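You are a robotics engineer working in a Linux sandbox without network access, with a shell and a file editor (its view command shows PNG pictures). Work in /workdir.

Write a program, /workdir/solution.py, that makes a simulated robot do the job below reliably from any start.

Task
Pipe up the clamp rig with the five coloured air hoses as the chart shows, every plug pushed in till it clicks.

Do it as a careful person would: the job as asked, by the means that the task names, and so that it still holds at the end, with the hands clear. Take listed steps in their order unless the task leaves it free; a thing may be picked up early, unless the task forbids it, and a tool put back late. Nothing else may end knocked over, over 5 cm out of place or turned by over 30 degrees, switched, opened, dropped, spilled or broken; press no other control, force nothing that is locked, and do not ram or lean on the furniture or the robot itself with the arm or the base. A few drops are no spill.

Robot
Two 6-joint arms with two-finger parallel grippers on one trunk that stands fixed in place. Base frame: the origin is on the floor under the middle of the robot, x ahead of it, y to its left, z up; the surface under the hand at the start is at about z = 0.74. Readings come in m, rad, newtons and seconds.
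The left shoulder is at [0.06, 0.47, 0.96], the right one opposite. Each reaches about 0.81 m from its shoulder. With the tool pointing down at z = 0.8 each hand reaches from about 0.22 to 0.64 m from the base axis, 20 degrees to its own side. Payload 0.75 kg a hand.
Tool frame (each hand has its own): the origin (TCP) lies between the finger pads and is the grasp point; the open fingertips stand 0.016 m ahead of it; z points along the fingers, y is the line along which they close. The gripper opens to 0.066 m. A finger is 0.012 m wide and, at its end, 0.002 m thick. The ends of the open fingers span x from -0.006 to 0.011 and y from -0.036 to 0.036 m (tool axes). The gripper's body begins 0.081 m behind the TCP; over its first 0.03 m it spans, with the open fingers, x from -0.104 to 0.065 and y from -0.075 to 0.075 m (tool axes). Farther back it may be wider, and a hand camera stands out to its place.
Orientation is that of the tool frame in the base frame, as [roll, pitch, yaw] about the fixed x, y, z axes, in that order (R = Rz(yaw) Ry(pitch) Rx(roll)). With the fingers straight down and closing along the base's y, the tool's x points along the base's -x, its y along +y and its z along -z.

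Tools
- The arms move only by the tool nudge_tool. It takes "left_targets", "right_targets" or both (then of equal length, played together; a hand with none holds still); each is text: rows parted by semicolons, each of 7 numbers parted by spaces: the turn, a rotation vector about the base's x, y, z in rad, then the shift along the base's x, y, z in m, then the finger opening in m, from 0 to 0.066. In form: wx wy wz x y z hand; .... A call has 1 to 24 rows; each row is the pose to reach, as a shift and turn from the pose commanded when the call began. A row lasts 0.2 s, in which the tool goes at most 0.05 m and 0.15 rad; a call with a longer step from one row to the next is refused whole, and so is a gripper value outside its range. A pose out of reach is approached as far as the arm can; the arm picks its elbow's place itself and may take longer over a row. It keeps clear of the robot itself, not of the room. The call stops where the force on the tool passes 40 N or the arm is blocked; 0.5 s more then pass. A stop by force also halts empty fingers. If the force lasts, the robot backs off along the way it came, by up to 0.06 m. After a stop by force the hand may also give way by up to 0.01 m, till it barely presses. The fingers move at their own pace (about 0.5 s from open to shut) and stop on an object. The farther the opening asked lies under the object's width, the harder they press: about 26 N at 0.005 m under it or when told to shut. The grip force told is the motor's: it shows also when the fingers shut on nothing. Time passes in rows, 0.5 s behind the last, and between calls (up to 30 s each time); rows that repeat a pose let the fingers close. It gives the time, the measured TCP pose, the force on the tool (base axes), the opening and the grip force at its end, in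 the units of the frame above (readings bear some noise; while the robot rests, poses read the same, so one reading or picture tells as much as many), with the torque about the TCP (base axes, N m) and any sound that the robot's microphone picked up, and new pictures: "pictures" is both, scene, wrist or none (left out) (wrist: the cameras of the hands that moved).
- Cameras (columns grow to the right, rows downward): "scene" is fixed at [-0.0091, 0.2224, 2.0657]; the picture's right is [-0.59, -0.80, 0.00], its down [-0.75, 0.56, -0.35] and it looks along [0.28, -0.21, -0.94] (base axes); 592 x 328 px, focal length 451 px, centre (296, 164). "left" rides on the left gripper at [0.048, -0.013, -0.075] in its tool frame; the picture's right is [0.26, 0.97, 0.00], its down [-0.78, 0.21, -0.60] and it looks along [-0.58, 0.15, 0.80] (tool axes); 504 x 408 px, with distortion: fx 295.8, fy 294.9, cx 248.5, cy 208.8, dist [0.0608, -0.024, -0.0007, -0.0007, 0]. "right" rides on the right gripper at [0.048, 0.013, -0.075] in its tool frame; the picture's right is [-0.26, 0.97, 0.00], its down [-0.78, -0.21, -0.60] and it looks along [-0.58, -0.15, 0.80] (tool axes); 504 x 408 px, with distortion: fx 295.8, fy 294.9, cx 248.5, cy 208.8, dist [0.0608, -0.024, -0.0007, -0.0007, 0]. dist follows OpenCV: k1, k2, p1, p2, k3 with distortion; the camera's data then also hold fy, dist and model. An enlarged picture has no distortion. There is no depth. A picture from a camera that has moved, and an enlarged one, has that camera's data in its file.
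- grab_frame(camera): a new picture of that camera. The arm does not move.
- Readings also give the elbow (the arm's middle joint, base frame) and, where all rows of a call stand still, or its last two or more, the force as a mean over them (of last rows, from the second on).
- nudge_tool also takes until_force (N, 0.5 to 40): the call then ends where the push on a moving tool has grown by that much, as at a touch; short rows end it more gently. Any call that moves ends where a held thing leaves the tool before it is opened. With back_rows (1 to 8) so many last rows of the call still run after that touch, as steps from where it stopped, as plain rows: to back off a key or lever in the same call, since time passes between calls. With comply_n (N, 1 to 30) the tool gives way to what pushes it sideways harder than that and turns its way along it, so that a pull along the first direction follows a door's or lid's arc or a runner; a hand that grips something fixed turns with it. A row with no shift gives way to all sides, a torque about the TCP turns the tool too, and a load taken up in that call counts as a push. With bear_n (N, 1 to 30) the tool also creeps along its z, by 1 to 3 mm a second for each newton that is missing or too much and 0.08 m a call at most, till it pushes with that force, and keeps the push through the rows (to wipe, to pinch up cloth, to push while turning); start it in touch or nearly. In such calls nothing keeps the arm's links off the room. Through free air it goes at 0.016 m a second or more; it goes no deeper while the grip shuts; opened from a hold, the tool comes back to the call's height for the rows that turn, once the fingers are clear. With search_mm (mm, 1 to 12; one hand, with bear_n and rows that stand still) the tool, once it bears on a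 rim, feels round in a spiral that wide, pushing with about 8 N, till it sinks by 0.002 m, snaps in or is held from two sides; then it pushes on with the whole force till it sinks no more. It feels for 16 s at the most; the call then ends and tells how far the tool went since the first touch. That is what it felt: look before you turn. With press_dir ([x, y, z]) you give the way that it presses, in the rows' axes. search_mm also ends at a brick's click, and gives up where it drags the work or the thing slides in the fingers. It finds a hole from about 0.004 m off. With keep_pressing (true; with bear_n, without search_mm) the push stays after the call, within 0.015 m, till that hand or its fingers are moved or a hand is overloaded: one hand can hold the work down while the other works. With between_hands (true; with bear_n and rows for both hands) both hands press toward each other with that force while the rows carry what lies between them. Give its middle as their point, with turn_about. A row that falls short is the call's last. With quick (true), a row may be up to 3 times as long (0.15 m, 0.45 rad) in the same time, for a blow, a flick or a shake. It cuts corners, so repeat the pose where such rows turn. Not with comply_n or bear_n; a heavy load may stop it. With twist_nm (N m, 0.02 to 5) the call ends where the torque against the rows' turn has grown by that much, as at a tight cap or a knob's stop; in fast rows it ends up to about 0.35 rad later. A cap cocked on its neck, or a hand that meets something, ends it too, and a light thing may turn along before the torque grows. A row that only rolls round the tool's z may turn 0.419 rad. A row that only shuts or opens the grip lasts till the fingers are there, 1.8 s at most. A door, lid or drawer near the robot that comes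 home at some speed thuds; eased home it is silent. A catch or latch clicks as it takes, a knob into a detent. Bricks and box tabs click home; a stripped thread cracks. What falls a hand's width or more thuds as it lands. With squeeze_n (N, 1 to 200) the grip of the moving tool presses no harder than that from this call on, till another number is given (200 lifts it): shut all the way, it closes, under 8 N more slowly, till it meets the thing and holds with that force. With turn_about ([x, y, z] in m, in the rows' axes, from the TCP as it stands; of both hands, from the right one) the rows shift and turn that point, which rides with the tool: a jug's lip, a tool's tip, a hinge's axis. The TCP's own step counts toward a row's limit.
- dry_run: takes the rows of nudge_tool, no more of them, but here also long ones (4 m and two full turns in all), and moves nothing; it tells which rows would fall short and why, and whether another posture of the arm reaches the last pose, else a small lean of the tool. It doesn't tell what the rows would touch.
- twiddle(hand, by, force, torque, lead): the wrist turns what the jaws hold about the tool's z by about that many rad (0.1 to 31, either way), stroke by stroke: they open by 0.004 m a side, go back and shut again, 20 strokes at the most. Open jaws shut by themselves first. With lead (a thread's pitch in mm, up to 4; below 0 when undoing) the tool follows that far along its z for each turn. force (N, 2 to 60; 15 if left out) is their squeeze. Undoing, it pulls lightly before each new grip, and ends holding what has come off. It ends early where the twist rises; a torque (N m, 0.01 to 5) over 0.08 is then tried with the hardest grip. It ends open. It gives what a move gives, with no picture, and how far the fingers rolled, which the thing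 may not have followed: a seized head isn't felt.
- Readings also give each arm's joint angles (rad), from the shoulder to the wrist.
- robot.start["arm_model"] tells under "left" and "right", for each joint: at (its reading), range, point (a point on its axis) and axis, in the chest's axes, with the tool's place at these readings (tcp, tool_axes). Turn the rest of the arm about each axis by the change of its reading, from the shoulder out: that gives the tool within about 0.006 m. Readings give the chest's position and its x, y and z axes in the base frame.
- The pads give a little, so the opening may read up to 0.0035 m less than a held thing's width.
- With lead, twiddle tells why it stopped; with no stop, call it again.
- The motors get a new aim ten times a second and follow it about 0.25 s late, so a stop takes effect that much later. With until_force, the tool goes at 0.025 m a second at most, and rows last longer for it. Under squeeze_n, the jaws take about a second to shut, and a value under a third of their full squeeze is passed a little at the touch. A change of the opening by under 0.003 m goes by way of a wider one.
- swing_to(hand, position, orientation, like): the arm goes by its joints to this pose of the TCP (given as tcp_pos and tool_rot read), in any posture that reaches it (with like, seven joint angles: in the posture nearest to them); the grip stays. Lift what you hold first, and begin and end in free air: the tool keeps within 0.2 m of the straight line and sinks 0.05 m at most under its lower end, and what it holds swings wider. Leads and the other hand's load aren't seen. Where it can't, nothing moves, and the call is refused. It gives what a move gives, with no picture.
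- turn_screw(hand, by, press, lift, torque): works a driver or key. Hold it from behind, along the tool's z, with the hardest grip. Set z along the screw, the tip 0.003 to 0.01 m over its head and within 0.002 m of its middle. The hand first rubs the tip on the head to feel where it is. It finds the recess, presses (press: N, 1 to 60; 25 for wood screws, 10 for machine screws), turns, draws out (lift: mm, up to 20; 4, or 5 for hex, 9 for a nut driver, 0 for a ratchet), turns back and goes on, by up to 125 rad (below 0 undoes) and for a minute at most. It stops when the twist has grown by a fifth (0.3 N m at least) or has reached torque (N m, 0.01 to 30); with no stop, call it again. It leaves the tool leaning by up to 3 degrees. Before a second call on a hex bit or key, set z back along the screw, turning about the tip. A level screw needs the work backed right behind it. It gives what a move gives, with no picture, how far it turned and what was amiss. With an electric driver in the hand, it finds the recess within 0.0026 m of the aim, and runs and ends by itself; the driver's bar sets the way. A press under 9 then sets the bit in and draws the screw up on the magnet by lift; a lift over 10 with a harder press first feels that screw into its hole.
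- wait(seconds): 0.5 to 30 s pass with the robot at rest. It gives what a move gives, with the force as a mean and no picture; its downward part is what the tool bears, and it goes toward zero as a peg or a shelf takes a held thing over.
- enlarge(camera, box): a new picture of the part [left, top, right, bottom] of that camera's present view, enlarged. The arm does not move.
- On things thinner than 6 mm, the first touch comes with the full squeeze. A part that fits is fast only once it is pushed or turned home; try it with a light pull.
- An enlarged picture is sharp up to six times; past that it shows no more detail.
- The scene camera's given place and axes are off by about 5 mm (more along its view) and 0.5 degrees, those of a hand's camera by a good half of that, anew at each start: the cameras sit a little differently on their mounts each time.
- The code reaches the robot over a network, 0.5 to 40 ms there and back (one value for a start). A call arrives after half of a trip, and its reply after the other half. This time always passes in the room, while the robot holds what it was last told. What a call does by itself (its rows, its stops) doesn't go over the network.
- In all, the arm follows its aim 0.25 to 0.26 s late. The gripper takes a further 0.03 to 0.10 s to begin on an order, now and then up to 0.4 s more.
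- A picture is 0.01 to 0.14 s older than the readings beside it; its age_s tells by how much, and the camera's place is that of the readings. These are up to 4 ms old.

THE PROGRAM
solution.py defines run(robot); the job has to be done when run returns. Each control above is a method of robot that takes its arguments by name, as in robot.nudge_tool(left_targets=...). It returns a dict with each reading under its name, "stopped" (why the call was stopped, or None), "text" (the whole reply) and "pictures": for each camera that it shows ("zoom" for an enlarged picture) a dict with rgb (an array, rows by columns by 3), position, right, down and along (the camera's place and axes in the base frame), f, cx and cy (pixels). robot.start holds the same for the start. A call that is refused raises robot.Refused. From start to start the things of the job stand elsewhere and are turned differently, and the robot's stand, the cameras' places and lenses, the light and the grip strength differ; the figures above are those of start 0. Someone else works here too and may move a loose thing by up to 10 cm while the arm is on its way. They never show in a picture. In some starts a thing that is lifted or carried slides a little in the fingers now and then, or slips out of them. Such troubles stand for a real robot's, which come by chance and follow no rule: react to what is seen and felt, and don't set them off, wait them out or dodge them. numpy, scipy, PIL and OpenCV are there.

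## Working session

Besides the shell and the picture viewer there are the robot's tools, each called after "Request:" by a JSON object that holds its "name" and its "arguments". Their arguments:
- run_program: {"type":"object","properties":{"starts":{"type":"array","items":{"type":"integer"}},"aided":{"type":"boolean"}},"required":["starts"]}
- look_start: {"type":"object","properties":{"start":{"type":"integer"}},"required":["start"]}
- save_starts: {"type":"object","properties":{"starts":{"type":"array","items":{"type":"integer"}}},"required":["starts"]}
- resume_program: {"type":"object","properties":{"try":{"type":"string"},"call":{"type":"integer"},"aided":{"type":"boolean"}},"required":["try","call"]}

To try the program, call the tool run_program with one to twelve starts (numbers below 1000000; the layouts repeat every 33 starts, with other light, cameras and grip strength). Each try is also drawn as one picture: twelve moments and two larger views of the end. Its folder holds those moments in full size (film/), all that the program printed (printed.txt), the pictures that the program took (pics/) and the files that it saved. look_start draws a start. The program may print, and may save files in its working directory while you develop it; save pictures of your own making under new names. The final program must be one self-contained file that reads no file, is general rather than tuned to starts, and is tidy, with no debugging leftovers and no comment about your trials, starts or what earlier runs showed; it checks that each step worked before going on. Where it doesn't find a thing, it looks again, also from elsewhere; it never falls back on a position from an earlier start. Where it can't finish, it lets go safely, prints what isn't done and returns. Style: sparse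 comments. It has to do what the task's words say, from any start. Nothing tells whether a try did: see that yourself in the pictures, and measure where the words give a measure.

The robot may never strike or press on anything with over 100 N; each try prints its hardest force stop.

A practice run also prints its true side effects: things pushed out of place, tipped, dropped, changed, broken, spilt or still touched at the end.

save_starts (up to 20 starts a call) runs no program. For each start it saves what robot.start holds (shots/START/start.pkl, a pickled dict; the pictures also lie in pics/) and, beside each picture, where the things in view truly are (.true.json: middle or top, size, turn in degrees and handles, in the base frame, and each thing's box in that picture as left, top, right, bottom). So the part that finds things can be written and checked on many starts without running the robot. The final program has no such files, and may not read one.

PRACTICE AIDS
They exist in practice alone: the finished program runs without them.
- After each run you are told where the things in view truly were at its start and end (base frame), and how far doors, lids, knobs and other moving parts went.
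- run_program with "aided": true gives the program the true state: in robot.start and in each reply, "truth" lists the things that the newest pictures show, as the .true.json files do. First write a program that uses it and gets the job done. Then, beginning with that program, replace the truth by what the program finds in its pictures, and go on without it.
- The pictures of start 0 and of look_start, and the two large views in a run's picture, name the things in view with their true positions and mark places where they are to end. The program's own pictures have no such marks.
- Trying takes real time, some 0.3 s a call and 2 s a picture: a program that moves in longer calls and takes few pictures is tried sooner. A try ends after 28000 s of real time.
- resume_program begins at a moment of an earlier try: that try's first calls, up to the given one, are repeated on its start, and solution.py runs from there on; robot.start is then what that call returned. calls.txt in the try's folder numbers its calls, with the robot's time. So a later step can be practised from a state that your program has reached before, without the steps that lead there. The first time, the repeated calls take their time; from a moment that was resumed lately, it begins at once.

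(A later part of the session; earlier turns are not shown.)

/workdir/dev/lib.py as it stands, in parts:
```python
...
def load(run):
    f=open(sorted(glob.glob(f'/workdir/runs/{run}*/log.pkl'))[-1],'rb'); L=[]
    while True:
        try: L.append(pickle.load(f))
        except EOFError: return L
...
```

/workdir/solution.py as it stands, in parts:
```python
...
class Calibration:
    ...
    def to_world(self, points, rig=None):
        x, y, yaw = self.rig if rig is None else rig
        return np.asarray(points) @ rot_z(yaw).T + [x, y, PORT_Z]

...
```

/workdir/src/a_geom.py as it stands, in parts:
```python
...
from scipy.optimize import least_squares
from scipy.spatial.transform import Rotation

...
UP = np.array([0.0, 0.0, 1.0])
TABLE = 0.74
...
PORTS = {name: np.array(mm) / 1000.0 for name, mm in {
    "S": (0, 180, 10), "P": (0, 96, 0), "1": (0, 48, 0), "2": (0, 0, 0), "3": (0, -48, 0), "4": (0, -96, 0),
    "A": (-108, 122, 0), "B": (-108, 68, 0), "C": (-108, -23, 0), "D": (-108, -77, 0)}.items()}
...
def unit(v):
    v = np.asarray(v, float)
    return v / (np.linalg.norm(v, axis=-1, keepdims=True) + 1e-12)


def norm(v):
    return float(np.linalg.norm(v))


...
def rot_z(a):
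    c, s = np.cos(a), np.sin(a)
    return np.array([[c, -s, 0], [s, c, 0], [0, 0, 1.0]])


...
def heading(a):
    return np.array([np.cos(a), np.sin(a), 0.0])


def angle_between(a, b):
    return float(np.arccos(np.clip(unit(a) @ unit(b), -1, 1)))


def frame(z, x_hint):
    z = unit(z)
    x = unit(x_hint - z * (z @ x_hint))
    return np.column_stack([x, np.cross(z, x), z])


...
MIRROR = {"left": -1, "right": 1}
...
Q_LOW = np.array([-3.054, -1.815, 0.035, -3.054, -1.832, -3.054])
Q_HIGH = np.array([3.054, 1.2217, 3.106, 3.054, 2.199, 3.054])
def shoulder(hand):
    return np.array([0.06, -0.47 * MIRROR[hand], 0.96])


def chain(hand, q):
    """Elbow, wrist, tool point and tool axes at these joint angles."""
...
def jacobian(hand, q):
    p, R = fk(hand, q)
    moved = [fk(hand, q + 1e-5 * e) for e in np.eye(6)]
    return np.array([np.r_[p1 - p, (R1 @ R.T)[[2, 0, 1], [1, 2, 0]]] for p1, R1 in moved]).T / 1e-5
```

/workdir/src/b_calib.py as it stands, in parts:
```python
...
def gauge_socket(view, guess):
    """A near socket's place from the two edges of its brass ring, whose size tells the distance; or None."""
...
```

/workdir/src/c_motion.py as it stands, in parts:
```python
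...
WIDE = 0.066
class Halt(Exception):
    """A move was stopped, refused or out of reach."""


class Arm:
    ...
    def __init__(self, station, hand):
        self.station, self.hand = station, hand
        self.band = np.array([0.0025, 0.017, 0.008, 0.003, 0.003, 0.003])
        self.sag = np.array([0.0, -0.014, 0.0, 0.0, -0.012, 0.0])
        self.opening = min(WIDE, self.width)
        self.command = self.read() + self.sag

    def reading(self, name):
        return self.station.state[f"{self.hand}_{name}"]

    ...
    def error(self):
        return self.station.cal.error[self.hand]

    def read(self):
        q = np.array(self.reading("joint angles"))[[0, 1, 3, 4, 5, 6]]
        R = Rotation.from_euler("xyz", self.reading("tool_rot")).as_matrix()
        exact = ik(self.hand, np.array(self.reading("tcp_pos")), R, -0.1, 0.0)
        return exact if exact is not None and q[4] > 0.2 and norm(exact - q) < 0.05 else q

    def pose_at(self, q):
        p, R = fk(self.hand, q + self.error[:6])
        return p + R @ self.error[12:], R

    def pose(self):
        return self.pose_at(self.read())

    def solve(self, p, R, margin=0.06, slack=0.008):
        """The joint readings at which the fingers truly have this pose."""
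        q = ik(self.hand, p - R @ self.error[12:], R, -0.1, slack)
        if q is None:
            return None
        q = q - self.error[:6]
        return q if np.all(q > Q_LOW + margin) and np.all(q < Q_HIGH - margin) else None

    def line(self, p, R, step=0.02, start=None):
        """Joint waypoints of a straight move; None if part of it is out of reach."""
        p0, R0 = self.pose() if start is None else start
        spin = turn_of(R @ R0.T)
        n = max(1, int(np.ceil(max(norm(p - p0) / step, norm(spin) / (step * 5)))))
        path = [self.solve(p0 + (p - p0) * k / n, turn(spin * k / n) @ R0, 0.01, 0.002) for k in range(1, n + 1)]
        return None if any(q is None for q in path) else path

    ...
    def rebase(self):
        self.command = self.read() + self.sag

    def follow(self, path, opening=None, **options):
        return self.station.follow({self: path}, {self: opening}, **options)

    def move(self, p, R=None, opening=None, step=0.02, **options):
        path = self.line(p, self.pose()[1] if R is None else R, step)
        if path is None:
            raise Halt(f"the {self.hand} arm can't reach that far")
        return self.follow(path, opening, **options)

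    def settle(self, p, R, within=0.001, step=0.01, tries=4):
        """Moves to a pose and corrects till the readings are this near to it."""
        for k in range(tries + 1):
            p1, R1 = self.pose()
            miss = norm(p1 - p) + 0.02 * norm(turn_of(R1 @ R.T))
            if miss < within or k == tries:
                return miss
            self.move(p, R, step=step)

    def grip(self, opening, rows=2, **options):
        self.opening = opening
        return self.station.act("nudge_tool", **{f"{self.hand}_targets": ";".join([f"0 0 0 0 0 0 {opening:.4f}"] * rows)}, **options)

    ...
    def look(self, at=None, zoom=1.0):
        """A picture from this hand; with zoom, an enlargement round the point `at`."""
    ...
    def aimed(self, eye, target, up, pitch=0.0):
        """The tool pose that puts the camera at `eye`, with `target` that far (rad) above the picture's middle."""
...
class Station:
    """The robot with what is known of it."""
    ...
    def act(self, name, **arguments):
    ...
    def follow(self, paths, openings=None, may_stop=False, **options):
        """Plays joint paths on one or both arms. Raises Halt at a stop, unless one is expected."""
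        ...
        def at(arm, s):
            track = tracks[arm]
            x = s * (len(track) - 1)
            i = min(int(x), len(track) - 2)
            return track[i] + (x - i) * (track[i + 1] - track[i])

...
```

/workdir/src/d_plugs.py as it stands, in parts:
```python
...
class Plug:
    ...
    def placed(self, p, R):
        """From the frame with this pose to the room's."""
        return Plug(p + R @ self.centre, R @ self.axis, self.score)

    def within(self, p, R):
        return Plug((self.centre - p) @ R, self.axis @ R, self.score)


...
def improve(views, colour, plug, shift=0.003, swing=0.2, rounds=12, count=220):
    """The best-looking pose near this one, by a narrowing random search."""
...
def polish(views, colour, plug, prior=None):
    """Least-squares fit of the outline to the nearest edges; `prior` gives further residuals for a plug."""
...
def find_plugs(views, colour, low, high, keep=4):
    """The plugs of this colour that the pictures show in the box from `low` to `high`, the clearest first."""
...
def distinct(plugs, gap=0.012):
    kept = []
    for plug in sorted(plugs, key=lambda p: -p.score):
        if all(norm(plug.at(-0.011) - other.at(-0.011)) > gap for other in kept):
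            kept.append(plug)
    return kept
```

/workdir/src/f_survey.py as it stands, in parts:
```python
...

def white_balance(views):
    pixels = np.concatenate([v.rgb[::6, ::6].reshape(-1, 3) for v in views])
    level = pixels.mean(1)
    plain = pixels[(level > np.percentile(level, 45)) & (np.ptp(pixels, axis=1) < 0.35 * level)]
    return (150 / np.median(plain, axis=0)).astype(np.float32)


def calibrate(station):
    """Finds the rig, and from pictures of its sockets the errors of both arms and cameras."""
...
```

```bash
cd /workdir; cat > src/e_plan.py <<'E'

# ---------------------------------------------------------------- planning

# The rig's parts in its own frame (mm, from corner to corner).
RIG_PARTS = np.array([[(-37, -118, -40), (18, 119, 0)], [(-139, 46, -40), (-94, 144, 0)], [(-139, -99, -40), (-94, 0, 0)],
                      [(-36, 156, -40), (18, 204, 10)], [(-158, -143, -52), (41, 214, -40)], [(18, -100, -40), (43, 100, -2)],
                      [(-129, -143, -40), (-105, 190, -8)], [(18, 165, -52), (110, 195, 0)]]) / 1000
HOSE_LENGTH = 0.33
GRIP_AT = -0.0105
SLANT = np.radians(50)
DOWN = np.diag([-1.0, 1.0, -1.0])


def park_pose(hand):
    return np.array([0.30, -0.40 * MIRROR[hand], 1.06]), DOWN


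def lattice(xs, ys, zs):
    return np.array(list(itertools.product(xs, ys, zs)), float) / 1000


HAND_BODY = np.vstack([lattice((-30, 0, 30), range(-75, 76, 25), (-81, -110)), lattice((48, 65), (-22, 0, 22), (-68, -95)),
                       lattice((-97, -65), (-25, 0, 25), (-98,)), lattice((-104, -70), (-25, 25), (-118, -150)),
                       lattice((-35, 35), (-40, 40), (-150, -200))])


def finger_points(opening):
    return np.array([(x, side * y, 0.016 - back) for back in (0, 0.012, 0.026, 0.042, 0.06, 0.08) for side in (-1, 1)
                     for x in (-0.0021 - 0.33 * min(back, 0.06), 0.0079 + 0.22 * min(back, 0.06))
                     for y in (opening / 2, opening / 2 + 0.002 + 0.42 * min(back, 0.06))])


def body(arm, q, opening=None):
    """Balls that cover an arm from the elbow on: middles and radii."""
    elbow, wrist, p, R = chain(arm.hand, q + arm.error[:6])
    local = np.vstack([finger_points(max(arm.opening, 0.015) if opening is None else opening), HAND_BODY])
    forearm = np.linspace(elbow, wrist, 7)
    return (np.vstack([p + (local + arm.error[12:]) @ R.T, forearm]),
            np.r_[np.clip(0.08 * (0.016 - local[:, 2]), 0, 0.006), np.full(len(forearm), 0.04)])


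def box_gap(points, boxes):
    over = np.maximum(boxes[:, 0] - points[:, None], points[:, None] - boxes[:, 1])
    return (np.linalg.norm(np.maximum(over, 0), axis=-1) + np.minimum(over.max(-1), 0)).min(1)


def ball_gap(a, b):
    return float((cdist(a[0], b[0]) - a[1][:, None] - b[1]).min())


def grasp_pose(plug, side, slant, depth=0.011):
    """The tool pose for gripping a plug from this side, the fingers slanting toward its tip."""
    side = unit(side - plug.axis * (side @ plug.axis))
    R = frame(plug.axis * np.cos(slant) - side * np.sin(slant), plug.axis)
    return plug.at(GRIP_AT) - R @ [0.003, 0, depth], R


def upright_pose(held, tip, lean):
    """The tool pose that stands a held plug tip down at this point, the hand leaning toward the bearing `lean`."""
    R = frame(-UP, -heading(lean)) @ frame(held.axis, UP).T
    return tip - R @ held.at(TIP), R


def nominal_hold(slant=SLANT):
    axis = np.array([np.sin(slant), 0, np.cos(slant)])
    return Plug([0.003, 0, 0.010] - GRIP_AT * axis, axis)


def awkward(hand, q):
    """A cost for postures near a straight wrist, a straight elbow or a joint's end."""
    ends = np.minimum(q - Q_LOW, Q_HIGH - q).min()
    return 8 * max(0, 0.4 - q[4]) + 3 * max(0, 0.6 - q[2]) + 5 * max(0, 0.25 - ends)


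class Room:
    """What the arms have to keep clear of, and the ways round it."""

    def __init__(self, station):
        self.station, self.cal = station, station.cal
        self.seated = {}
        self.chart = None

    def gap(self, balls):
        """The least distance to anything hard."""
        points, radii = balls
        gaps = points[:, 2] - TABLE
        if self.cal.rig is not None:
            local = (points - self.cal.to_world(np.zeros(3))) @ rot_z(self.cal.rig[2])
            plugs = [[PORTS[name] - [0.007, 0.007, 0], PORTS[name] + [0.007, 0.007, 0.034]] for name in self.seated]
            gaps = np.minimum(gaps, box_gap(local, np.array([*RIG_PARTS, *plugs])))
        if self.chart is not None:
            gaps = np.minimum(gaps, self.chart.gap(points))
        return float((gaps - radii).min())

    def arches(self):
        """Points along the hoses that are plugged in at both ends."""
        points = [np.array([[0, 0, 9.0]])]
        s = np.linspace(0, np.pi, 15)[:, None]
        for a, b in itertools.combinations(self.seated, 2):
            if self.seated[a] == self.seated[b]:
                a, b = self.cal.port(a), self.cal.port(b)
                points.append(a + (b - a) * (1 - np.cos(s)) / 2 + UP * (0.036 + (HOSE_LENGTH - 0.5 * norm(b - a)) / 2 * np.sin(s)))
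        return np.vstack(points)

    def brush(self, balls):
        """A cost for coming near the hoses on the rig."""
        return float(np.maximum(0.03 - (cdist(balls[0], self.arches()) - balls[1][:, None]).min(0), 0).sum()) * 30

    def leans(self, arm, held, port):
        """The bearings toward which this hand can lean to put a plug in this port, with their costs, best first."""
        socket, options = self.cal.port(port), []
        home = np.arctan2(*(shoulder(arm.hand) - socket)[1::-1])
        for lean in home + np.radians(np.arange(-80, 81, 5)):
            poses = [upright_pose(held, socket + height * UP, lean) for height in (-0.014, 0.05)]
            qs = [arm.solve(*pose) for pose in poses]
            if any(q is None or q[4] < 0.2 for q in qs):
                continue
            balls = body(arm, qs[0], 0.028)
            gap = self.gap(balls)
            if gap > 0:
                sight = np.linspace(socket, arm.sight(qs[0]).eye, 8)[1:] + 0.008 * UP
                hidden = any(cdist(sight[:, :2], self.cal.port(name)[None, :2]).min() < 0.018 for name in self.seated)
                cost = (max(awkward(arm.hand, q) for q in qs) + self.brush(balls) + 100 * max(0, 0.008 - gap) + 3 * hidden
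                        + 0.3 * abs(lean - home))
                options.append((cost, lean))
        return sorted(options)

    def grasps(self, arm, plug, opening=0.026):
        """The ways in which this hand can grip a plug: (cost, side, slant), best first."""
        others = [body(other, other.read()) for other in self.station.arms.values() if other is not arm]
        across = frame(plug.axis, UP if abs(plug.axis[2]) < 0.9 else heading(0))
        options = []
        for roll, slant in itertools.product(np.radians(np.arange(0, 360, 10)), SLANT + np.radians([0, -6, 7, 14])):
            side = across @ heading(roll)
            p, R = grasp_pose(plug, side, slant)
            qs = [arm.solve(p - back * R[:, 2], R) for back in (0, 0.07)]
            if any(q is None or q[4] < 0.2 for q in qs) or R[2, 2] > 0.1:
                continue
            balls = [body(arm, q, opening) for q in qs]
            gap = min(self.gap((b[0][8:], b[1][8:])) for b in balls)
            apart = min(ball_gap(b, other) for b in balls for other in others)
            if gap > 0 and self.gap(balls[0]) > -0.003 and apart > 0.02:
                cost = (max(awkward(arm.hand, q) for q in qs) + self.brush(balls[0]) + 100 * max(0, 0.006 - gap)
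                        + 3 * abs(slant - SLANT) + 2 * (across[2, 0] - side[2]) * across[2, 0] + 20 * max(0, 0.05 - apart))
                options.append((cost, side, slant))
        return sorted(options, key=lambda option: option[0])

    def lifted(self, arm, q, height):
        """The same tool pose higher up, drawn in toward the shoulder as far as need be."""
        p, R = arm.pose_at(q)
        inward = unit((shoulder(arm.hand) - p) * [1, 1, 0])
        for k in range(8):
            high = arm.solve(p + height * UP + 0.02 * k * inward, R)
            if high is not None and high[4] > 0.2:
                return high
        return q

    def travel(self, goals, opening=None, floor=0.0):
        """Takes one or both arms to these joint angles by the best of a few ways; `floor` is the least tool height."""
        arms = self.station.arms.values()
        starts = {arm: arm.read() for arm in arms}
        ends = {**starts, **goals}
        width = {arm: max(arm.opening, opening or 0.015) if arm in goals else None for arm in arms}

        def measure(qs):
            balls = {arm: body(arm, qs[arm], width[arm]) for arm in arms}
            tools = [arm.pose_at(qs[arm])[0] for arm in arms]
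            slack = HOSE_LENGTH - 0.04 - norm(tools[0] - tools[1]) if all(arm.held for arm in arms) else 1.0
            return (np.array([min(self.gap(balls[arm]) for arm in goals) - 0.015, ball_gap(*balls.values()) - 0.03, slack,
                              min(arm.pose_at(qs[arm])[0][2] for arm in goals) - floor]),
                    sum(self.brush(balls[arm]) for arm in goals))

        least = np.minimum(np.minimum(measure(starts)[0], measure(ends)[0]) - 0.003, 0)
        ways = []
        for up, down, parked in itertools.product((0, 0.08, 0.18), (0, 0.08, 0.18), (False, True)):
            if parked and any(arm.held for arm in goals):
                continue
            stops = [starts, {a: self.lifted(a, starts[a], up) for a in goals} if up else None,
                     {a: a.solve(*park_pose(a.hand)) for a in goals} if parked else None,
                     {a: self.lifted(a, goals[a], down) for a in goals} if down else None, ends]
            stops = [{**starts, **stop} for stop in stops if stop]
            way = []
            for a, b in zip(stops, stops[1:]):
                count = int(max(np.abs((b[arm] - a[arm]) * [1.6, 1.6, 1.6, 1, 1, 0.8]).max() for arm in goals) / 0.11) + 1
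                way += [{arm: a[arm] + (b[arm] - a[arm]) * (k + 1) / count for arm in arms} for k in range(count)]
            ways.append(way)
        best, best_cost = None, np.inf
        for way in sorted(ways, key=len):
            cost = 0.15 * len(way)
            for qs in way:
                if cost >= best_cost:
                    break
                margins, brush = measure(qs)
                cost += brush if np.all(margins >= least) else np.inf
            if cost < best_cost:
                best, best_cost = way, cost
        if best is None:
            raise Halt("there is no free way for the arm")
        self.station.follow({arm: [qs[arm] for qs in best] for arm in goals}, {arm: opening for arm in goals})
E
cat > src/g_job.py <<'E'

# ---------------------------------------------------------------- the job

HOLD_RANGE = 0.0105, 0.0195
JOINT_GIVE = 1 / np.array([43.0, 230, 227, 10, 37, 10])


class Job:
    def __init__(self, robot):
        self.station = Station(robot)
        self.cal, self.arms = self.station.cal, self.station.arms
        self.room = Room(self.station)
        self.overview = []

    def other(self, arm):
        return next(a for a in self.arms.values() if a is not arm)

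    def park(self, arm):
        self.room.travel({arm: arm.solve(*park_pose(arm.hand))}, WIDE)

    # Looking for loose plugs

    def look_from(self, arm, target, eyes, up, pitch=0.2):
        """A picture of `target` from the first of these places that the camera can reach; or None."""
        for eye in eyes:
            q = arm.solve(*arm.aimed(eye, target, up, pitch), 0.1)
            if q is None or q[4] < 0.2:
                continue
            balls = body(arm, q, WIDE)
            other = self.other(arm)
            if self.room.gap(balls) > 0.02 and not self.room.brush(balls) and ball_gap(balls, body(other, other.read())) > 0.035:
                try:
                    self.room.travel({arm: q}, WIDE)
                except NoWay:
                    continue
                return arm.look()
        return None

    def look_down(self, arm, target, height, slope=0.0):
        outward = unit((target - shoulder(arm.hand)) * [1, 1, 0])
        aside = np.cross(UP, outward) * slope
        eyes = [target + h * (UP + aside + k * outward) for h in (height, height + 0.06) for k in (0.1, -0.2, -0.5, -0.8)]
        return self.look_from(arm, target, eyes, -outward)

    def survey(self):
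        self.overview = []
        for hand, ys in (("left", (0.45, 0.2)), ("right", (-0.45, -0.25, -0.03))):
            arm = self.arms[hand]
            self.overview += [self.look_down(arm, np.array([0.36 if abs(y) > 0.1 else 0.29, y, TABLE]), 0.3) for y in ys]
            self.park(arm)
        self.overview = [view for view in self.overview if view]

    def locate(self, colour):
        """The loose plugs of one hose, each seen from two near places."""
        low, high = [0.1, -0.8, TABLE + 0.002], [0.75, 0.8, TABLE + 0.02]
        leads = distinct([plug for view in self.overview for plug in find_plugs([view], colour, low, high)], 0.06)
        for lead in leads[:3]:
            arm = min(self.arms.values(), key=lambda a: norm(shoulder(a.hand) - lead.centre))
            views = [self.look_down(arm, lead.centre, 0.2, slope) for slope in (-0.25, 0.25)]
            views = [view for view in views if view]
            plugs = find_plugs(views, colour, lead.centre - [0.15, 0.15, 0.02], lead.centre + [0.15, 0.15, 0.08]) if views else []
            plugs = [polish(views, colour, plug) for plug in plugs if plug.score > max(0.35, 0.65 * plugs[0].score)]
            if plugs:
                return plugs[:2]
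            self.park(arm)
        self.overview = []
        raise Halt(f"no loose {colour} plug was found")

    # Gripping

    def refind(self, views, colour, plug):
        found = improve(views, colour, plug, 0.003, 0.1)
        if found.score < 0.42:
            near = find_plugs(views[-1:], colour, plug.centre - 0.035, plug.centre + 0.035)
            near = [p for p in near if p.score > 0.35 and p.axis @ plug.axis > 0.8 and norm(p.centre - plug.centre) < 0.03]
            if not near:
                raise Halt(f"the {colour} plug is no longer where it was")
            del views[:-1]
            found = min(near, key=lambda p: norm(p.centre - plug.centre))
        return polish(views, colour, found)

    def take(self, arm, colour, plug, side, slant, neighbour=None):
        """Grips a plug, looking twice on the way in."""
        opening, shift = 0.028, np.zeros(3)
        if neighbour is not None:
            y = grasp_pose(plug, side, slant)[1][:, 1]
            apart = (neighbour.centre - plug.centre) @ y
            if abs(apart) < 0.034 and norm(neighbour.centre - plug.centre) < 0.05:
                opening = 0.024
                shift = y * np.sign(apart) * min(0, max(abs(apart) / 2, 0.0085) - 0.013)
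        depth = 0.011 if self.room.gap((plug.centre[None], 0)) < 0.014 else 0.009
        views = []
        for back, zoom in ((0.07, 1), (0.03, 2)):
            p, R = grasp_pose(plug, side, slant, depth)
            if views:
                arm.move(p + shift - back * R[:, 2], R, step=0.012)
            else:
                self.room.travel({arm: arm.reach(p + shift - back * R[:, 2], R)}, opening)
            views.append(arm.look(plug.at(-0.008), zoom))
            plug = self.refind(views, colour, plug)
        p, R = grasp_pose(plug, side, slant, depth)
        arm.move(p + shift - 0.012 * R[:, 2], R, step=0.008)
        arm.settle(p + shift, R, 0.0015, 0.005, 2)
        held = plug.within(*arm.pose())
        arm.grip(0.0, 4)
        arm.held = Plug(held.centre * [1, 0, 1], held.axis * [1, 0, 1])
        self.check_grip(arm)

    def check_grip(self, arm):
        if not HOLD_RANGE[0] < arm.width < HOLD_RANGE[1]:
            raise Halt(f"the {arm.hand} hand holds no plug")

    def gauge_held(self, arm, colour):
        """Measures how the plug sits between the fingers; returns how far its tip has moved there."""
        self.check_grip(arm)
        view = arm.look(arm.held.placed(*arm.pose()).at(-0.004), 2.2)
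        p, R = view.pose()[2:]
        plug = improve([view], colour, arm.held.placed(p, R), 0.0012, 0.04)
        if plug.score < 0.4:
            wide = arm.look()
            plug = improve([view, wide], colour, plug, 0.005, 0.2, 16, 400)
        if plug.score < 0.25:
            raise Halt(f"the {colour} plug isn't seen in the {arm.hand} hand")
        plug = polish([view], colour, plug, lambda x: [(x.at(GRIP_AT) - p) @ R[:, 1] / 0.001, x.axis @ R[:, 1] / 0.03])
        before, arm.held = arm.held, plug.within(p, R)
        return norm(arm.held.at(TIP) - before.at(TIP))

    def fetch(self, colour):
        if not self.overview:
            self.survey()
        plugs = self.locate(colour)
        options = [(cost + norm(shoulder(arm.hand) - plug.centre) - plug.score, arm, plug, side, slant)
                   for arm in self.arms.values() for plug in plugs for cost, side, slant in self.room.grasps(arm, plug)[:1]]
        if not options:
            raise Halt(f"neither {colour} plug can be gripped")
        _, arm, plug, side, slant = min(options, key=lambda option: option[0])
        self.park(self.other(arm))
        self.take(arm, colour, plug, side, slant, next((p for p in plugs if p is not plug), None))
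        p, R = arm.pose()
        arm.move(p + 0.03 * UP, R, step=0.008)
        self.gauge_held(arm, colour)
        self.room.travel({arm: self.room.lifted(arm, arm.read(), 0.33 - p[2] + TABLE)})

    def hand_over(self, holder, colour, ports):
        """One hand dangles the hose, and the other grips the plug that hangs from it."""
        taker, s = self.other(holder), MIRROR[holder.hand]
        outward = heading(np.radians(65) * s)
        p = np.array([0.23, -0.14 * s, 1.14])
        self.room.travel({holder: holder.reach(p, frame(-UP - 0.15 * outward, -outward))}, floor=1.06)
        self.station.act("wait", seconds=1.5)
        self.gauge_held(holder, colour)
        guess = p + 0.09 * outward - 0.24 * UP
        views = []
        for bearings in ((135, 120, 150), (85, 100, 70)):
            eyes = [guess + d * heading(np.radians(b) * s) + 0.06 * UP for d in (0.23, 0.27) for b in bearings]
            views.append(self.look_from(taker, guess, eyes, -UP, 0.12))
        views = [view for view in views if view]
        plugs = find_plugs(views, colour, guess - [0.13, 0.13, 0.12], guess + [0.13, 0.13, 0.15]) if views else []
        plugs = [plug for plug in plugs if plug.axis[2] < -0.4 and plug.score > 0.25]
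        if not plugs:
            raise Halt(f"the hanging {colour} plug wasn't found")
        plug = polish(views, colour, plugs[0])
        options = self.room.grasps(taker, plug)
        if not options:
            raise Halt(f"the hanging {colour} plug can't be gripped")
        _, side, slant = min(options, key=lambda o: o[0] + 0.5 * angle_between(o[1], heading(np.radians(100) * s)))
        self.take(taker, colour, plug, side, slant)
        self.gauge_held(taker, colour)

    # Plugging in

    def share(self, ports):
        """Which holding hand takes which port, and how it leans there; the right hand comes first."""
        holders = [arm for arm in reversed(self.arms.values()) if arm.held]
        plans = []
        for order in itertools.permutations(ports, len(holders)):
            leans = [self.room.leans(arm, arm.held, port) for arm, port in zip(holders, order)]
            if all(leans):
                crossed = len(order) > 1 and PORTS[order[0]][1] > PORTS[order[1]][1]
                plans.append((sum(lean[0][0] for lean in leans) + 2 * crossed, [(a, p, x[0][1]) for a, p, x in zip(holders, order, leans)]))
        if not plans:
            raise BadGrip(holders[-1])
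        return min(plans, key=lambda plan: plan[0])[1]

    def waiting_place(self, arm, port, lean, partner):
        """Joint angles at which the second hand holds its plug near its port, clear of the first hand's work."""
        first, first_port, first_lean = partner
        socket = self.cal.port(first_port)
        p, R = upright_pose(first.held, socket, first_lean)
        busy = [body(first, q, 0.03) for q in (first.solve(p + d, R) for d in (-0.012 * UP, 0.05 * UP, -0.08 * R[:, 2])) if q is not None]
        options = []
        for away, bearing, height in itertools.product((0, 0.03, 0.06, 0.09, 0.12), (-0.6, 0, 0.6), (0.06, 0.11)):
            tip = self.cal.port(port) + away * heading(lean + bearing) + height * UP
            q = arm.solve(*upright_pose(arm.held, tip, lean))
            if q is not None and q[4] > 0.2:
                balls = body(arm, q)
                apart = min(ball_gap(balls, b) for b in busy)
                if apart > 0.025 and self.room.gap(balls) > 0.015 and norm(tip - socket) < HOSE_LENGTH - 0.07:
                    options.append((norm(tip - socket) * 5 + 30 * max(0, 0.05 - apart) + self.room.brush(balls), q))
        if not options:
            raise Halt("the hands are in each other's way")
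        return min(options, key=lambda option: option[0])[1]

    def insert(self, colour, ports):
        plan = self.share(ports)
        arm, port, lean = plan[0]
        socket = self.cal.port(port)
        goals = {arm: arm.reach(*upright_pose(arm.held, socket + 0.05 * UP, lean))}
        if len(plan) > 1:
            goals[plan[1][0]] = self.waiting_place(*plan[1], plan[0])
        self.room.travel(goals)
        for attempt in range(4):
            socket = self.line_up(arm, colour, socket, lean)
            if self.push(arm, socket, lean):
                break
            arm.rebase()
            arm.move(arm.pose()[0] + 0.035 * UP, step=0.008)
        else:
            raise Halt(f"the {colour} plug didn't click into port {port}")
        self.let_go(arm)
        self.room.seated[port] = colour
        self.park(arm)

    def line_up(self, arm, colour, socket, lean):
        """Brings the tip to just over the socket; returns the socket's place as this hand sees it."""
        self.gauge_held(arm, colour)
        for height in (0.028, 0.011):
            arm.move(*upright_pose(arm.held, socket + height * UP, lean), step=0.006)
            if height > 0.02 and self.gauge_held(arm, colour) > 0.001:
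                self.gauge_held(arm, colour)
            seen = gauge_socket(arm.look(socket, 3.5), socket)
            socket = socket if seen is None else seen
        return socket

    def push(self, arm, socket, lean):
        """Lowers the plug in small steps, pressing harder where it stands still, till it snaps in."""
        force = 0.0
        for _ in range(24):
            height = arm.held.placed(*arm.pose()).at(TIP)[2] - socket[2]
            q = arm.reach(*upright_pose(arm.held, socket + (height - 0.0025) * UP, lean))
            reply = arm.press(q, JOINT_GIVE * (jacobian(arm.hand, q)[2] * -force), height > 0.002)
            if "snap" in (reply.get("heard") or ""):
                return True
            self.check_grip(arm)
            now = arm.held.placed(*arm.pose()).at(TIP)[2] - socket[2]
            if height - now < 0.0008:
                force += 3
            if force > (9 if now > -0.004 else 24) or now < -0.021:
                break
        return False

    def let_go(self, arm):
        arm.press(arm.read(), 0.0)
        arm.held = None
        arm.grip(0.028)
        p, R = arm.pose()
        arm.move(p - 0.08 * R[:, 2], R, step=0.012)

    def pipe(self, colour, ports):
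        while True:
            todo = [port for port in ports if port not in self.room.seated]
            holders = [arm for arm in self.arms.values() if arm.held]
            if not todo:
                return
            if len(holders) == len(todo):
                self.insert(colour, todo)
            elif holders:
                self.hand_over(holders[0], colour, todo)
            else:
                self.fetch(colour)
E
python3 - <<'E'
p='/workdir/src/a_geom.py'; s=open(p).read()
s=s.replace("from scipy.spatial.transform","from scipy.spatial.distance import cdist\nfrom scipy.spatial.transform"); open(p,'w').write(s)
p='/workdir/src/f_survey.py'; s=open(p).read()
a=s.index("DOWN = "); b=s.index("def white_balance"); s=s[:a].rstrip()+"\n\n"+s[b:]; open(p,'w').write(s)
p='/workdir/src/e_plan.py'; s=open(p).read()
s=s.replace('raise Halt("there is no free way for the arm")','raise NoWay("there is no free way for the arm")'); open(p,'w').write(s)
p='/workdir/src/c_motion.py'; s=open(p).read()
s=s.replace('''    """A move was stopped, refused or out of reach."""
''','''    """A step didn't work out."""


class NoWay(Halt):
    """A move wasn't begun, as no free way was found."""


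class BadGrip(Halt):
    """The plug sits in this arm's fingers in a way that is of no use."""

    def __init__(self, arm):
        super().__init__(f"the plug sits badly in the {arm.hand} hand")
        self.arm = arm
''')
s=s.replace("        self.command = self.read() + self.sag\n\n    def reading","        self.command = self.read() + self.sag\n        self.held = None\n\n    def reading")
s=s.replace('''    def line(self, p, R''','''    def reach(self, p, R):
        q = self.solve(p, R, 0.02, 0.003)
        if q is None:
            raise NoWay(f"the {self.hand} arm can't reach that far")
        return q

    def line(self, p, R''')
s=s.replace('''    def settle(self''','''    def press(self, q, extra, learn=False):
        """One step toward q, with the joints' commands that much farther on so as to bear a load."""
        sag = self.sag
        self.sag = sag + extra
        try:
            return self.follow([q])
        finally:
            self.sag = self.sag - extra if learn else sag

    def settle(self''')
open(p,'w').write(s)
E
cat > dev/hook.py <<'E'


import pickle, time, traceback, functools
np.set_printoptions(precision=4,suppress=True,linewidth=220)
LOG=[]; NOW={}
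def log(*a):
    with open('log.txt','a') as f: print(f'[{len(LOG)-1}]',*a,file=f)
class Tap:
    def __init__(s,robot):
        s._r=robot; s.start=robot.start; s.Refused=robot.Refused; s.f=open('log.pkl','wb'); s.keep('start',{},robot.start)
    def keep(s,name,k,r):
        LOG.append(name); pickle.dump((name,k,r),s.f); s.f.flush()
        if r.get('pictures'): NOW['truth']=r.get('truth',[])
        if 't' in r: NOW['t']=r['t']
    def __getattr__(s,name):
        def call(**k):
            try: r=getattr(s._r,name)(**k)
            except s.Refused as e: log('REFUSED',name,e); raise
            s.keep(name,k,r)
            extra=[l for l in r['text'].split('\n') if not l.startswith(('left','right','chest','t:','taken')) and 'f, cx and cy' not in l]
            if r.get('stopped') or extra: log('   reply',name,r.get('stopped'),str(extra)[:300])
            return r
        return call
def mm(v): return np.round(np.asarray(v)*1e3,1)
def dg(v): return np.round(np.degrees(v),1)
def vs_truth(p,col):
    T=[t for t in NOW.get('truth',[]) if t['name']==col+' hose plug']
    s=f"{mm(p.centre)} tilt {dg(np.arccos(-p.axis[2])):.0f} az {dg(np.arctan2(p.axis[1],p.axis[0])):.0f} s={p.score:.2f}"
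    if T:
        t=min(T,key=lambda t:norm(p.centre-t['centre'])); s+=f" err {mm(p.centre-t['centre'])} ttilt {t['tilt']}"
    return s
def wrap(owner,name,after=None,before=None):
    f=owner[name] if isinstance(owner,dict) else getattr(owner,name)
    def g(*a,**k):
        if before: before(*a,**k)
        r=f(*a,**k)
        if after: after(r,*a,**k)
        return r
    if isinstance(owner,dict): owner[name]=g
    else: setattr(owner,name,g)
def snap(job,what):
    c=job.cal; n=len(LOG)-1
    log('==',what,'t',NOW.get('t'),'cpu',round(time.process_time()))
    pickle.dump(dict(rig=c.rig,error=c.error,mount=c.mount,gain=job.station.gain,seated=job.room.seated,chart=getattr(job.room.chart,'__dict__',None),
        arms={h:(a.command,a.sag,a.opening,a.held and (a.held.centre,a.held.axis)) for h,a in job.arms.items()}),open(f'state{n}.pkl','wb'))
    pickle.dump((c.rig,c.error,c.mount,job.station.gain),open('cal.pkl','wb'))
def restore(job,path):
    S=pickle.load(open(path,'rb')); c=job.cal; c.rig,c.error,c.mount,job.station.gain,job.room.seated=S['rig'],S['error'],S['mount'],S['gain'],S['seated']
    if S.get('chart'): job.room.chart=Chart.__new__(Chart); job.room.chart.__dict__=S['chart']
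    for h,a in job.arms.items():
        a.command,a.sag,a.opening,held=S['arms'][h]; a.held=held and Plug(*held); a.lens.mount=c.mount[h]
def held_s(a): return f"tip {mm(a.held.at(TIP))} slant {dg(np.arctan2(a.held.axis[0],a.held.axis[2]))} y {dg(a.held.axis[1])} s={a.held.score:.2f} w={mm(a.width)}"
wrap(globals(),'find_plugs',lambda r,views,col,*a,**k: r and log('  find',col,len(views),*['| '+vs_truth(p,col) for p in r[:3]]))
wrap(globals(),'gauge_socket',lambda r,v,g: log('  socket',None if r is None else mm(r-g)))
wrap(Job,'refind',lambda r,j,v,col,p: log('  refind',vs_truth(r,col),'moved',mm(r.centre-p.centre)))
wrap(Job,'gauge_held',lambda r,j,a,col,*x: log('  held',a.hand,held_s(a),'|',vs_truth(a.held.placed(*a.pose()),col)))
wrap(Job,'take',lambda r,j,a,*x: log('  took',held_s(a),'F',a.reading('finger_force')),lambda j,a,col,p,side,slant,*x: log(' take',a.hand,'side',np.round(side,2),dg(slant)))
wrap(Job,'share',lambda r,*a: log(' share',[(x.hand,p,dg(l)) for x,p,l in r]))
for n in ('fetch','hand_over','insert'): wrap(Job,n,before=functools.partial(lambda n,j,*a: snap(j,(n,[x for x in a if not isinstance(x,Arm)])),n))
wrap(Job,'push',lambda r,*a: log('  push ->',r),lambda j,a,s,l: NOW.update(socket=s))
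wrap(Arm,'press',lambda r,a,q,e,*x: a.held and 'socket' in NOW and log('     tip',mm(a.held.placed(*a.pose()).at(TIP)-NOW['socket']),'F',a.reading('force'),'x',mm(np.ravel(e)[:2][-1])))
E
cat > dev/m1.py <<'E'
class Wall:
    def gap(s,P): return box_gap(P,np.array([[(.58,-.3,.7),(.9,.28,1.01)]]))
def run(robot):
    job=Job(Tap(robot))
    try:
        calibrate(job.station); log(job.cal.rig)
        a=job.arms['right']
        for y in (-.1,):
            job.look_from(a,np.array([.7,-.04,.87]),[np.array([.33,y,1.08])],-UP,.2)
        job.park(a)
        job.room.chart=Wall()
        for col,ports in (('red','SP'),('blue','1B'),('yellow','2A'),('green','3C'),('white','4D')):
            job.pipe(col,ports); job.station.act('grab_frame',camera='scene')
            log([(t['name'][:6],t['centre'],t.get('top_z')) for t in NOW['truth'] if t['name']==col+' air hose'])
    except Exception: log(traceback.format_exc())
    job.station.act('grab_frame',camera='scene'); log('END',NOW['t'])
E
cat > dev/mk.sh <<'E'
cd /workdir; cat src/*.py dev/hook.py dev/${1:-m1}.py > solution.py; python3 -m py_compile solution.py && python3 -c "import solution" && echo ok
E
sed -i 's/chart=getattr(job.room.chart,.__dict__.,None)/chart=getattr(job.room.chart,"__dict__",None)/' dev/hook.py; sh dev/mk.sh
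```

```text
ok
```

Request:
{"name": "run_program", "arguments": {"starts": [15,0,8], "aided": true}}

```text
start 15: the program ran to its end; ended at 141 s after 74 calls; force stops 0; side effects: ar red hose a is still touched; ar red hose b is still touched; picture: runs/013_start15/film.png
truly, at the start (base frame, m): red air hose middle [0.378, -0.298, 0.744]; red hose plug middle [0.276, -0.342, 0.747], turned -167.0 degrees; red hose plug middle [0.267, -0.301, 0.747], turned -167.0 degrees; blue air hose middle [0.512, 0.275, 0.744]; blue hose plug middle [0.4, 0.264, 0.747], turned 174.0 degrees; blue hose plug middle [0.404, 0.306, 0.747], turned 176.0 degrees; yellow air hose middle [0.428, -0.464, 0.744]; yellow hose plug middle [0.323, -0.422, 0.747], turned 147.0 degrees; yellow hose plug middle [0.346, -0.387, 0.747], turned 148.0 degrees; green air hose middle [0.385, 0.165, 0.744]; green hose plug middle [0.274, 0.192, 0.747], turned 145.0 degrees; green hose plug middle [0.299, 0.226, 0.747], turned 144.0 degrees; white air hose middle [0.317, -0.069, 0.744]; white hose plug middle [0.284, 0.038, 0.747], turned 95.0 degrees; white hose plug middle [0.325, 0.042, 0.747], turned 97.0 degrees
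truly, at the end (base frame, m): red air hose middle [0.274, -0.047, 1.052]; red hose plug middle [0.223, -0.152, 1.133], turned 66.0 degrees; red hose plug middle [0.241, -0.038, 0.881], turned -43.0 degrees; blue air hose middle [0.512, 0.275, 0.744]; blue hose plug middle [0.4, 0.264, 0.747], turned 174.0 degrees; blue hose plug middle [0.404, 0.306, 0.747], turned 176.0 degrees; yellow air hose middle [0.428, -0.464, 0.744]; yellow hose plug middle [0.323, -0.422, 0.747], turned 147.0 degrees; yellow hose plug middle [0.346, -0.387, 0.747], turned 148.0 degrees; green air hose middle [0.385, 0.165, 0.744]; green hose plug middle [0.274, 0.192, 0.747], turned 145.0 degrees; green hose plug middle [0.299, 0.226, 0.747], turned 144.0 degrees; white air hose middle [0.317, -0.069, 0.744]; white hose plug middle [0.284, 0.038, 0.747], turned 95.0 degrees; white hose plug middle [0.325, 0.042, 0.747], turned 97.0 degrees

start 0: the program ran to its end; ended at 98 s after 48 calls; force stops 0; side effects: none; picture: runs/013_start0/film.png
truly, at the start (base frame, m): red air hose middle [0.536, -0.268, 0.744]; red hose plug middle [0.44, -0.326, 0.748], turned -154.0 degrees; red hose plug middle [0.425, -0.287, 0.747], turned -158.0 degrees; blue air hose middle [0.495, 0.279, 0.744]; blue hose plug middle [0.389, 0.313, 0.747], turned 151.0 degrees; blue hose plug middle [0.408, 0.35, 0.747], turned 153.0 degrees; yellow air hose middle [0.399, -0.344, 0.744]; yellow hose plug middle [0.295, -0.336, 0.747], turned -180.0 degrees; yellow hose plug middle [0.296, -0.294, 0.748], turned 178.0 degrees; green air hose middle [0.418, 0.157, 0.744]; green hose plug middle [0.305, 0.175, 0.747], turned 146.0 degrees; green hose plug middle [0.329, 0.209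, 0.747], turned 144.0 degrees; white air hose middle [0.271, -0.177, 0.744]; white hose plug middle [0.25, -0.067, 0.747], turned 89.0 degrees; white hose plug middle [0.292, -0.067, 0.747], turned 91.0 degrees; hose chart middle [0.754, 0.003, 0.873], turned -101.0 degrees
truly, at the end (base frame, m): red air hose middle [0.536, -0.268, 0.744]; red hose plug middle [0.44, -0.326, 0.748], turned -154.0 degrees; red hose plug middle [0.425, -0.287, 0.747], turned -158.0 degrees; blue air hose middle [0.495, 0.279, 0.744]; blue hose plug middle [0.389, 0.313, 0.747], turned 151.0 degrees; blue hose plug middle [0.408, 0.35, 0.747], turned 153.0 degrees; yellow air hose middle [0.399, -0.344, 0.744]; yellow hose plug middle [0.295, -0.336, 0.747], turned -180.0 degrees; yellow hose plug middle [0.296, -0.294, 0.748], turned 178.0 degrees; green air hose middle [0.418, 0.157, 0.744]; green hose plug middle [0.305, 0.175, 0.747], turned 146.0 degrees; green hose plug middle [0.329, 0.209, 0.747], turned 144.0 degrees; white air hose middle [0.271, -0.177, 0.744]; white hose plug middle [0.25, -0.067, 0.747], turned 89.0 degrees; white hose plug middle [0.292, -0.067, 0.747], turned 91.0 degrees

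start 8: the program ran to its end; ended at 146 s after 76 calls; force stops 0; side effects: ar red hose a is still touched; ar red hose b is still touched; picture: runs/013_start8/film.png
truly, at the start (base frame, m): red air hose middle [0.374, -0.255, 0.744]; red hose plug middle [0.271, -0.234, 0.747], turned 170.0 degrees; red hose plug middle [0.279, -0.192, 0.747], turned 169.0 degrees; blue air hose middle [0.5, 0.351, 0.744]; blue hose plug middle [0.41, 0.285, 0.747], turned -155.0 degrees; blue hose plug middle [0.392, 0.323, 0.747], turned -154.0 degrees; yellow air hose middle [0.491, -0.365, 0.744]; yellow hose plug middle [0.384, -0.4, 0.747], turned -173.0 degrees; yellow hose plug middle [0.379, -0.358, 0.747], turned -172.0 degrees; green air hose middle [0.392, 0.154, 0.746]; green hose plug middle [0.294, 0.116, 0.747], turned 101.0 degrees; green hose plug middle [0.319, 0.149, 0.748], turned -39.0 degrees; white air hose middle [0.318, -0.099, 0.744]; white hose plug middle [0.272, 0.003, 0.747], turned 102.0 degrees; white hose plug middle [0.313, 0.013, 0.747], turned 104.0 degrees; hose chart middle [0.771, -0.059, 0.873], turned -79.0 degrees
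truly, at the end (base frame, m): red air hose middle [0.281, -0.049, 1.096]; red hose plug middle [0.22, -0.152, 1.132], turned 65.0 degrees; red hose plug middle [0.25, -0.052, 0.949], turned -3.0 degrees; blue air hose middle [0.5, 0.351, 0.744]; blue hose plug middle [0.41, 0.285, 0.747], turned -155.0 degrees; blue hose plug middle [0.392, 0.323, 0.747], turned -154.0 degrees; yellow air hose middle [0.491, -0.365, 0.744]; yellow hose plug middle [0.384, -0.4, 0.747], turned -173.0 degrees; yellow hose plug middle [0.379, -0.358, 0.747], turned -172.0 degrees; green air hose middle [0.392, 0.154, 0.746]; green hose plug middle [0.294, 0.116, 0.747], turned 101.0 degrees; green hose plug middle [0.319, 0.149, 0.748], turned -39.0 degrees; white air hose middle [0.318, -0.099, 0.744]; white hose plug middle [0.272, 0.003, 0.747], turned 102.0 degrees; white hose plug middle [0.313, 0.013, 0.747], turned 104.0 degrees
```

```bash
cd /workdir; for s in 15 0 8; do echo "--- $s"; grep -v "^  File\|^    " runs/013_start$s/log.txt | cut -c1-250; done
```

```text
--- 15
[28] [ 0.5166 -0.0828  0.001 ]
[31] == ('fetch', ['red']) t 62.5 cpu 10
[43]   find red 1 | [400.1  90.  778.3] tilt 41 az -104 s=0.28 err [133.1 391.   31.3] ttilt 90 | [391.7  80.3 776.9] tilt 124 az -142 s=0.25 err [124.7 381.3  29.9] ttilt 90
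[43]   find red 1 | [ 267.8 -304.1  752.5] tilt 90 az -170 s=0.68 err [ 0.8 -3.1  5.5] ttilt 90 | [ 277.2 -343.5  751. ] tilt 83 az -172 s=0.67 err [ 1.2 -1.5  4. ] ttilt 90 | [ 286.5 -302.9  761.5] tilt 63 az 61 s=0.37 err [19.5 -1.9 14.5] ttilt 90
[43]   find red 1 | [ 268.  -298.7  753.1] tilt 90 az -168 s=0.65 err [1.  2.3 6.1] ttilt 90 | [ 277.2 -338.8  756.1] tilt 96 az -167 s=0.64 err [1.2 3.2 9.1] ttilt 90
[43]   find red 1 | [411.2 101.3 775.7] tilt 134 az 19 s=0.31 err [144.2 402.3  28.7] ttilt 90 | [386.1  94.1 787.4] tilt 117 az 157 s=0.29 err [119.1 395.1  40.4] ttilt 90 | [418.6 119.3 738.9] tilt 24 az 5 s=0.24 err [151.6 420.3  -8.1] ttilt 90
[47]   find red 2 | [ 265.5 -299.5  745.9] tilt 86 az -169 s=0.62 err [-1.5  1.5 -1.1] ttilt 90 | [ 274.3 -340.6  747.2] tilt 89 az -169 s=0.60 err [-1.7  1.4  0.2] ttilt 90 | [ 407.2 -216.6  759.7] tilt 61 az -42 s=0.26 err [140.2  84.4  12.7] ttilt
[48]  take right side [-0.06 -0.01  1.  ] 50.0
[50]   refind [ 275.2 -340.9  749. ] tilt 91 az -168 s=0.66 err [-0.8  1.1  2. ] ttilt 90 moved [ 0.7 -0.1  2. ]
[52]   refind [ 274.7 -340.8  748.2] tilt 91 az -168 s=0.68 err [-1.3  1.2  1.2] ttilt 90 moved [-0.5  0.  -0.8]
[55]   took tip [26.1  0.  30.5] slant 50.2 y 0.0 s=0.00 w=13.3 F 31.6
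[57]   held right tip [26.   0.4 29.5] slant 49.6 y 0.6 s=0.60 w=13.3 | [ 273.8 -339.9  777. ] tilt 90 az -168 s=0.60 err [-0.2  1.1  1. ] ttilt 91
[58] == ('hand_over', ['red', ['S', 'P']]) t 109.4 cpu 22
[61]   held right tip [26.   0.5 29.5] slant 50.1 y 0.6 s=0.60 w=13.3 | [ 222.4 -152.2 1128.8] tilt 59 az -115 s=0.60 err [-1.6 -0.2  1.8] ttilt 60
[65]   find red 2 | [241.  -25.8 886.5] tilt 19 az -132 s=0.48 err [ 2.  12.2  4.5] ttilt 16
[65]  take left side [-0.17  0.97 -0.17] 50.0
[67]   refind [238.6 -37.3 882.9] tilt 14 az -150 s=0.57 err [-0.4  0.7  0.9] ttilt 16 moved [ -2.7 -12.3  -4.4]
[69]   refind [238.2 -35.1 883.4] tilt 15 az -143 s=0.60 err [-0.8  2.9  1.4] ttilt 16 moved [-0.3  2.3  0.5]
[72]   took tip [26.3  0.  28.4] slant 50.3 y 0.0 s=0.00 w=13.6 F 32.3
[73]   held left tip [25.9  0.  28.5] slant 48.9 y 0.9 s=0.57 w=13.6 | [238.1 -35.6 883.7] tilt 15 az -138 s=0.57 err [-2.9  2.4  2.7] ttilt 15
[73] == ('insert', ['red', ['S', 'P']]) t 140.3 cpu 31
[73]  share [('right', 'P', np.float64(-113.4)), ('left', 'S', np.float64(165.8))]
[73] Traceback (most recent call last):
<run_path>.NoWay: there is no free way for the arm

[74] END 140.3
--- 0
[28] [ 0.5287 -0.0716  0.0201]
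[31] == ('fetch', ['red']) t 63.1 cpu 10
[43]   find red 1 | [411.4  88.2 746.7] tilt 53 az -95 s=0.35 err [-13.6 375.2  -0.3] ttilt 90 | [397.5  90.3 739.3] tilt 74 az 171 s=0.23 err [-27.5 377.3  -7.7] ttilt 90 | [417.2 107.7 779.4] tilt 110 az 44 s=0.21 err [ -7.8 394.7  32.4] ttilt 90
[43]   find red 1 | [ 453.4 -321.6  756.1] tilt 86 az -157 s=0.70 err [13.4  4.4  8.1] ttilt 90 | [ 584.9 -198.   692.5] tilt 84 az -128 s=0.16 err [159.9  89.  -54.5] ttilt 90
[43]   find red 1 | [ 441.4 -277.8  743.4] tilt 78 az -153 s=0.64 err [16.4  9.2 -3.6] ttilt 90 | [ 405.  -205.9  752.7] tilt 82 az -174 s=0.36 err [-20.   81.1   5.7] ttilt 90 | [ 455.3 -269.3  780.5] tilt 114 az -4 s=0.35 err [30.3 17.7 33.5] ttilt
[43]   find red 1 | [416.  118.2 757.7] tilt 81 az 61 s=0.33 err [ -9.  405.2  10.7] ttilt 90 | [417.6 115.7 736.2] tilt 79 az -120 s=0.22 err [ -7.4 402.7 -10.8] ttilt 90 | [ 423.1 -207.8  744.5] tilt 143 az 133 s=0.18 err [-1.9 79.2 -2.5] ttilt 90
[47]   find red 2 | [ 456.4 -315.8  745.8] tilt 84 az -156 s=0.65 err [16.4 10.2 -2.2] ttilt 90 | [ 440.4 -276.7  746.1] tilt 84 az -158 s=0.64 err [15.4 10.3 -0.9] ttilt 90
[47] Traceback (most recent call last):
<run_path>.Halt: neither red plug can be gripped

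[48] END 93.5
--- 8
[30] [ 0.5238 -0.0891 -0.0066]
[33] == ('fetch', ['red']) t 63.3 cpu 10
[45]   find red 1 | [407.8  95.2 796.4] tilt 33 az -93 s=0.29 err [128.8 287.2  49.4] ttilt 90 | [420.   68.  749.8] tilt 122 az -36 s=0.25 err [141.  260.    2.8] ttilt 90
[45]   find red 1 | [ 272.3 -238.4  751.6] tilt 89 az 165 s=0.60 err [ 1.3 -4.4  4.6] ttilt 90 | [ 311.7 -220.4  709. ] tilt 33 az 147 s=0.17 err [ 40.7  13.6 -38. ] ttilt 90
[45]   find red 1 | [ 276.5 -234.3  752.2] tilt 89 az 168 s=0.65 err [ 5.5 -0.3  5.2] ttilt 90 | [ 282.9 -196.   748.7] tilt 89 az 174 s=0.56 err [ 3.9 -4.   1.7] ttilt 90
[45]   find red 1 | [431.  121.6 748.2] tilt 115 az 23 s=0.31 err [152.  313.6   1.2] ttilt 90 | [423.6 112.6 760.2] tilt 110 az 28 s=0.30 err [144.6 304.6  13.2] ttilt 90 | [420.1 128.  725.7] tilt 72 az -176 s=0.23 err [141.1 320.  -21.3] ttilt 90
[49]   find red 2 | [ 273.2 -233.2  746.8] tilt 86 az 169 s=0.59 err [ 2.2  0.8 -0.2] ttilt 90 | [ 280.9 -191.7  746.3] tilt 87 az 167 s=0.59 err [ 1.9  0.3 -0.7] ttilt 90
[50]  take right side [-0.08  0.02  1.  ] 50.0
[52]   refind [ 275.2 -233.5  749.5] tilt 91 az 169 s=0.67 err [4.2 0.5 2.5] ttilt 90 moved [ 1.8 -0.1  3.5]
[54]   refind [ 274.8 -233.1  748.4] tilt 91 az 169 s=0.69 err [3.8 0.9 1.4] ttilt 90 moved [-0.3  0.4 -1.1]
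[57]   took tip [26.6  0.  30.5] slant 49.7 y 0.0 s=0.00 w=13.7 F 22.7
[59]   held right tip [26.   0.4 30.2] slant 49.1 y 0.4 s=0.65 w=13.7 | [ 273.7 -233.4  775.8] tilt 90 az 169 s=0.65 err [3.7 0.6 0.8] ttilt 90
[60] == ('hand_over', ['red', ['S', 'P']]) t 112.9 cpu 22
[63]   held right tip [26.1  0.6 30.1] slant 49.4 y 0.5 s=0.62 w=13.7 | [ 223.1 -151.3 1129.1] tilt 58 az -115 s=0.62 err [3.1 0.7 2.1] ttilt 58
[67]   find red 2 | [255.1 -57.8 946.9] tilt 26 az -115 s=0.47 err [ 6.1 -6.8 -0.1] ttilt 26
[67]  take left side [-0.17  0.92 -0.36] 50.0
[69]   refind [253.6 -57.5 950. ] tilt 24 az -120 s=0.59 err [ 4.6 -5.5  1. ] ttilt 26 moved [-1.6  0.4  3.1]
[71]   refind [252.3 -57.8 949.8] tilt 23 az -123 s=0.54 err [ 3.3 -5.8  0.8] ttilt 26 moved [-1.3 -0.4 -0.3]
[74]   took tip [25.8 -0.  28.9] slant 49.8 y -0.0 s=0.00 w=14.1 F 22.9
[75]   held left tip [25.7  0.6 26. ] slant 46.8 y 1.9 s=0.50 w=14.1 | [252.7 -54.9 950. ] tilt 24 az -115 s=0.50 err [ 2.7 -2.9  1. ] ttilt 25
[75] == ('insert', ['red', ['S', 'P']]) t 144.8 cpu 31
[75]  share [('right', 'P', np.float64(-159.2)), ('left', 'S', np.float64(165.8))]
[75] Traceback (most recent call last):
<run_path>.NoWay: there is no free way for the arm

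[76] END 144.8
```

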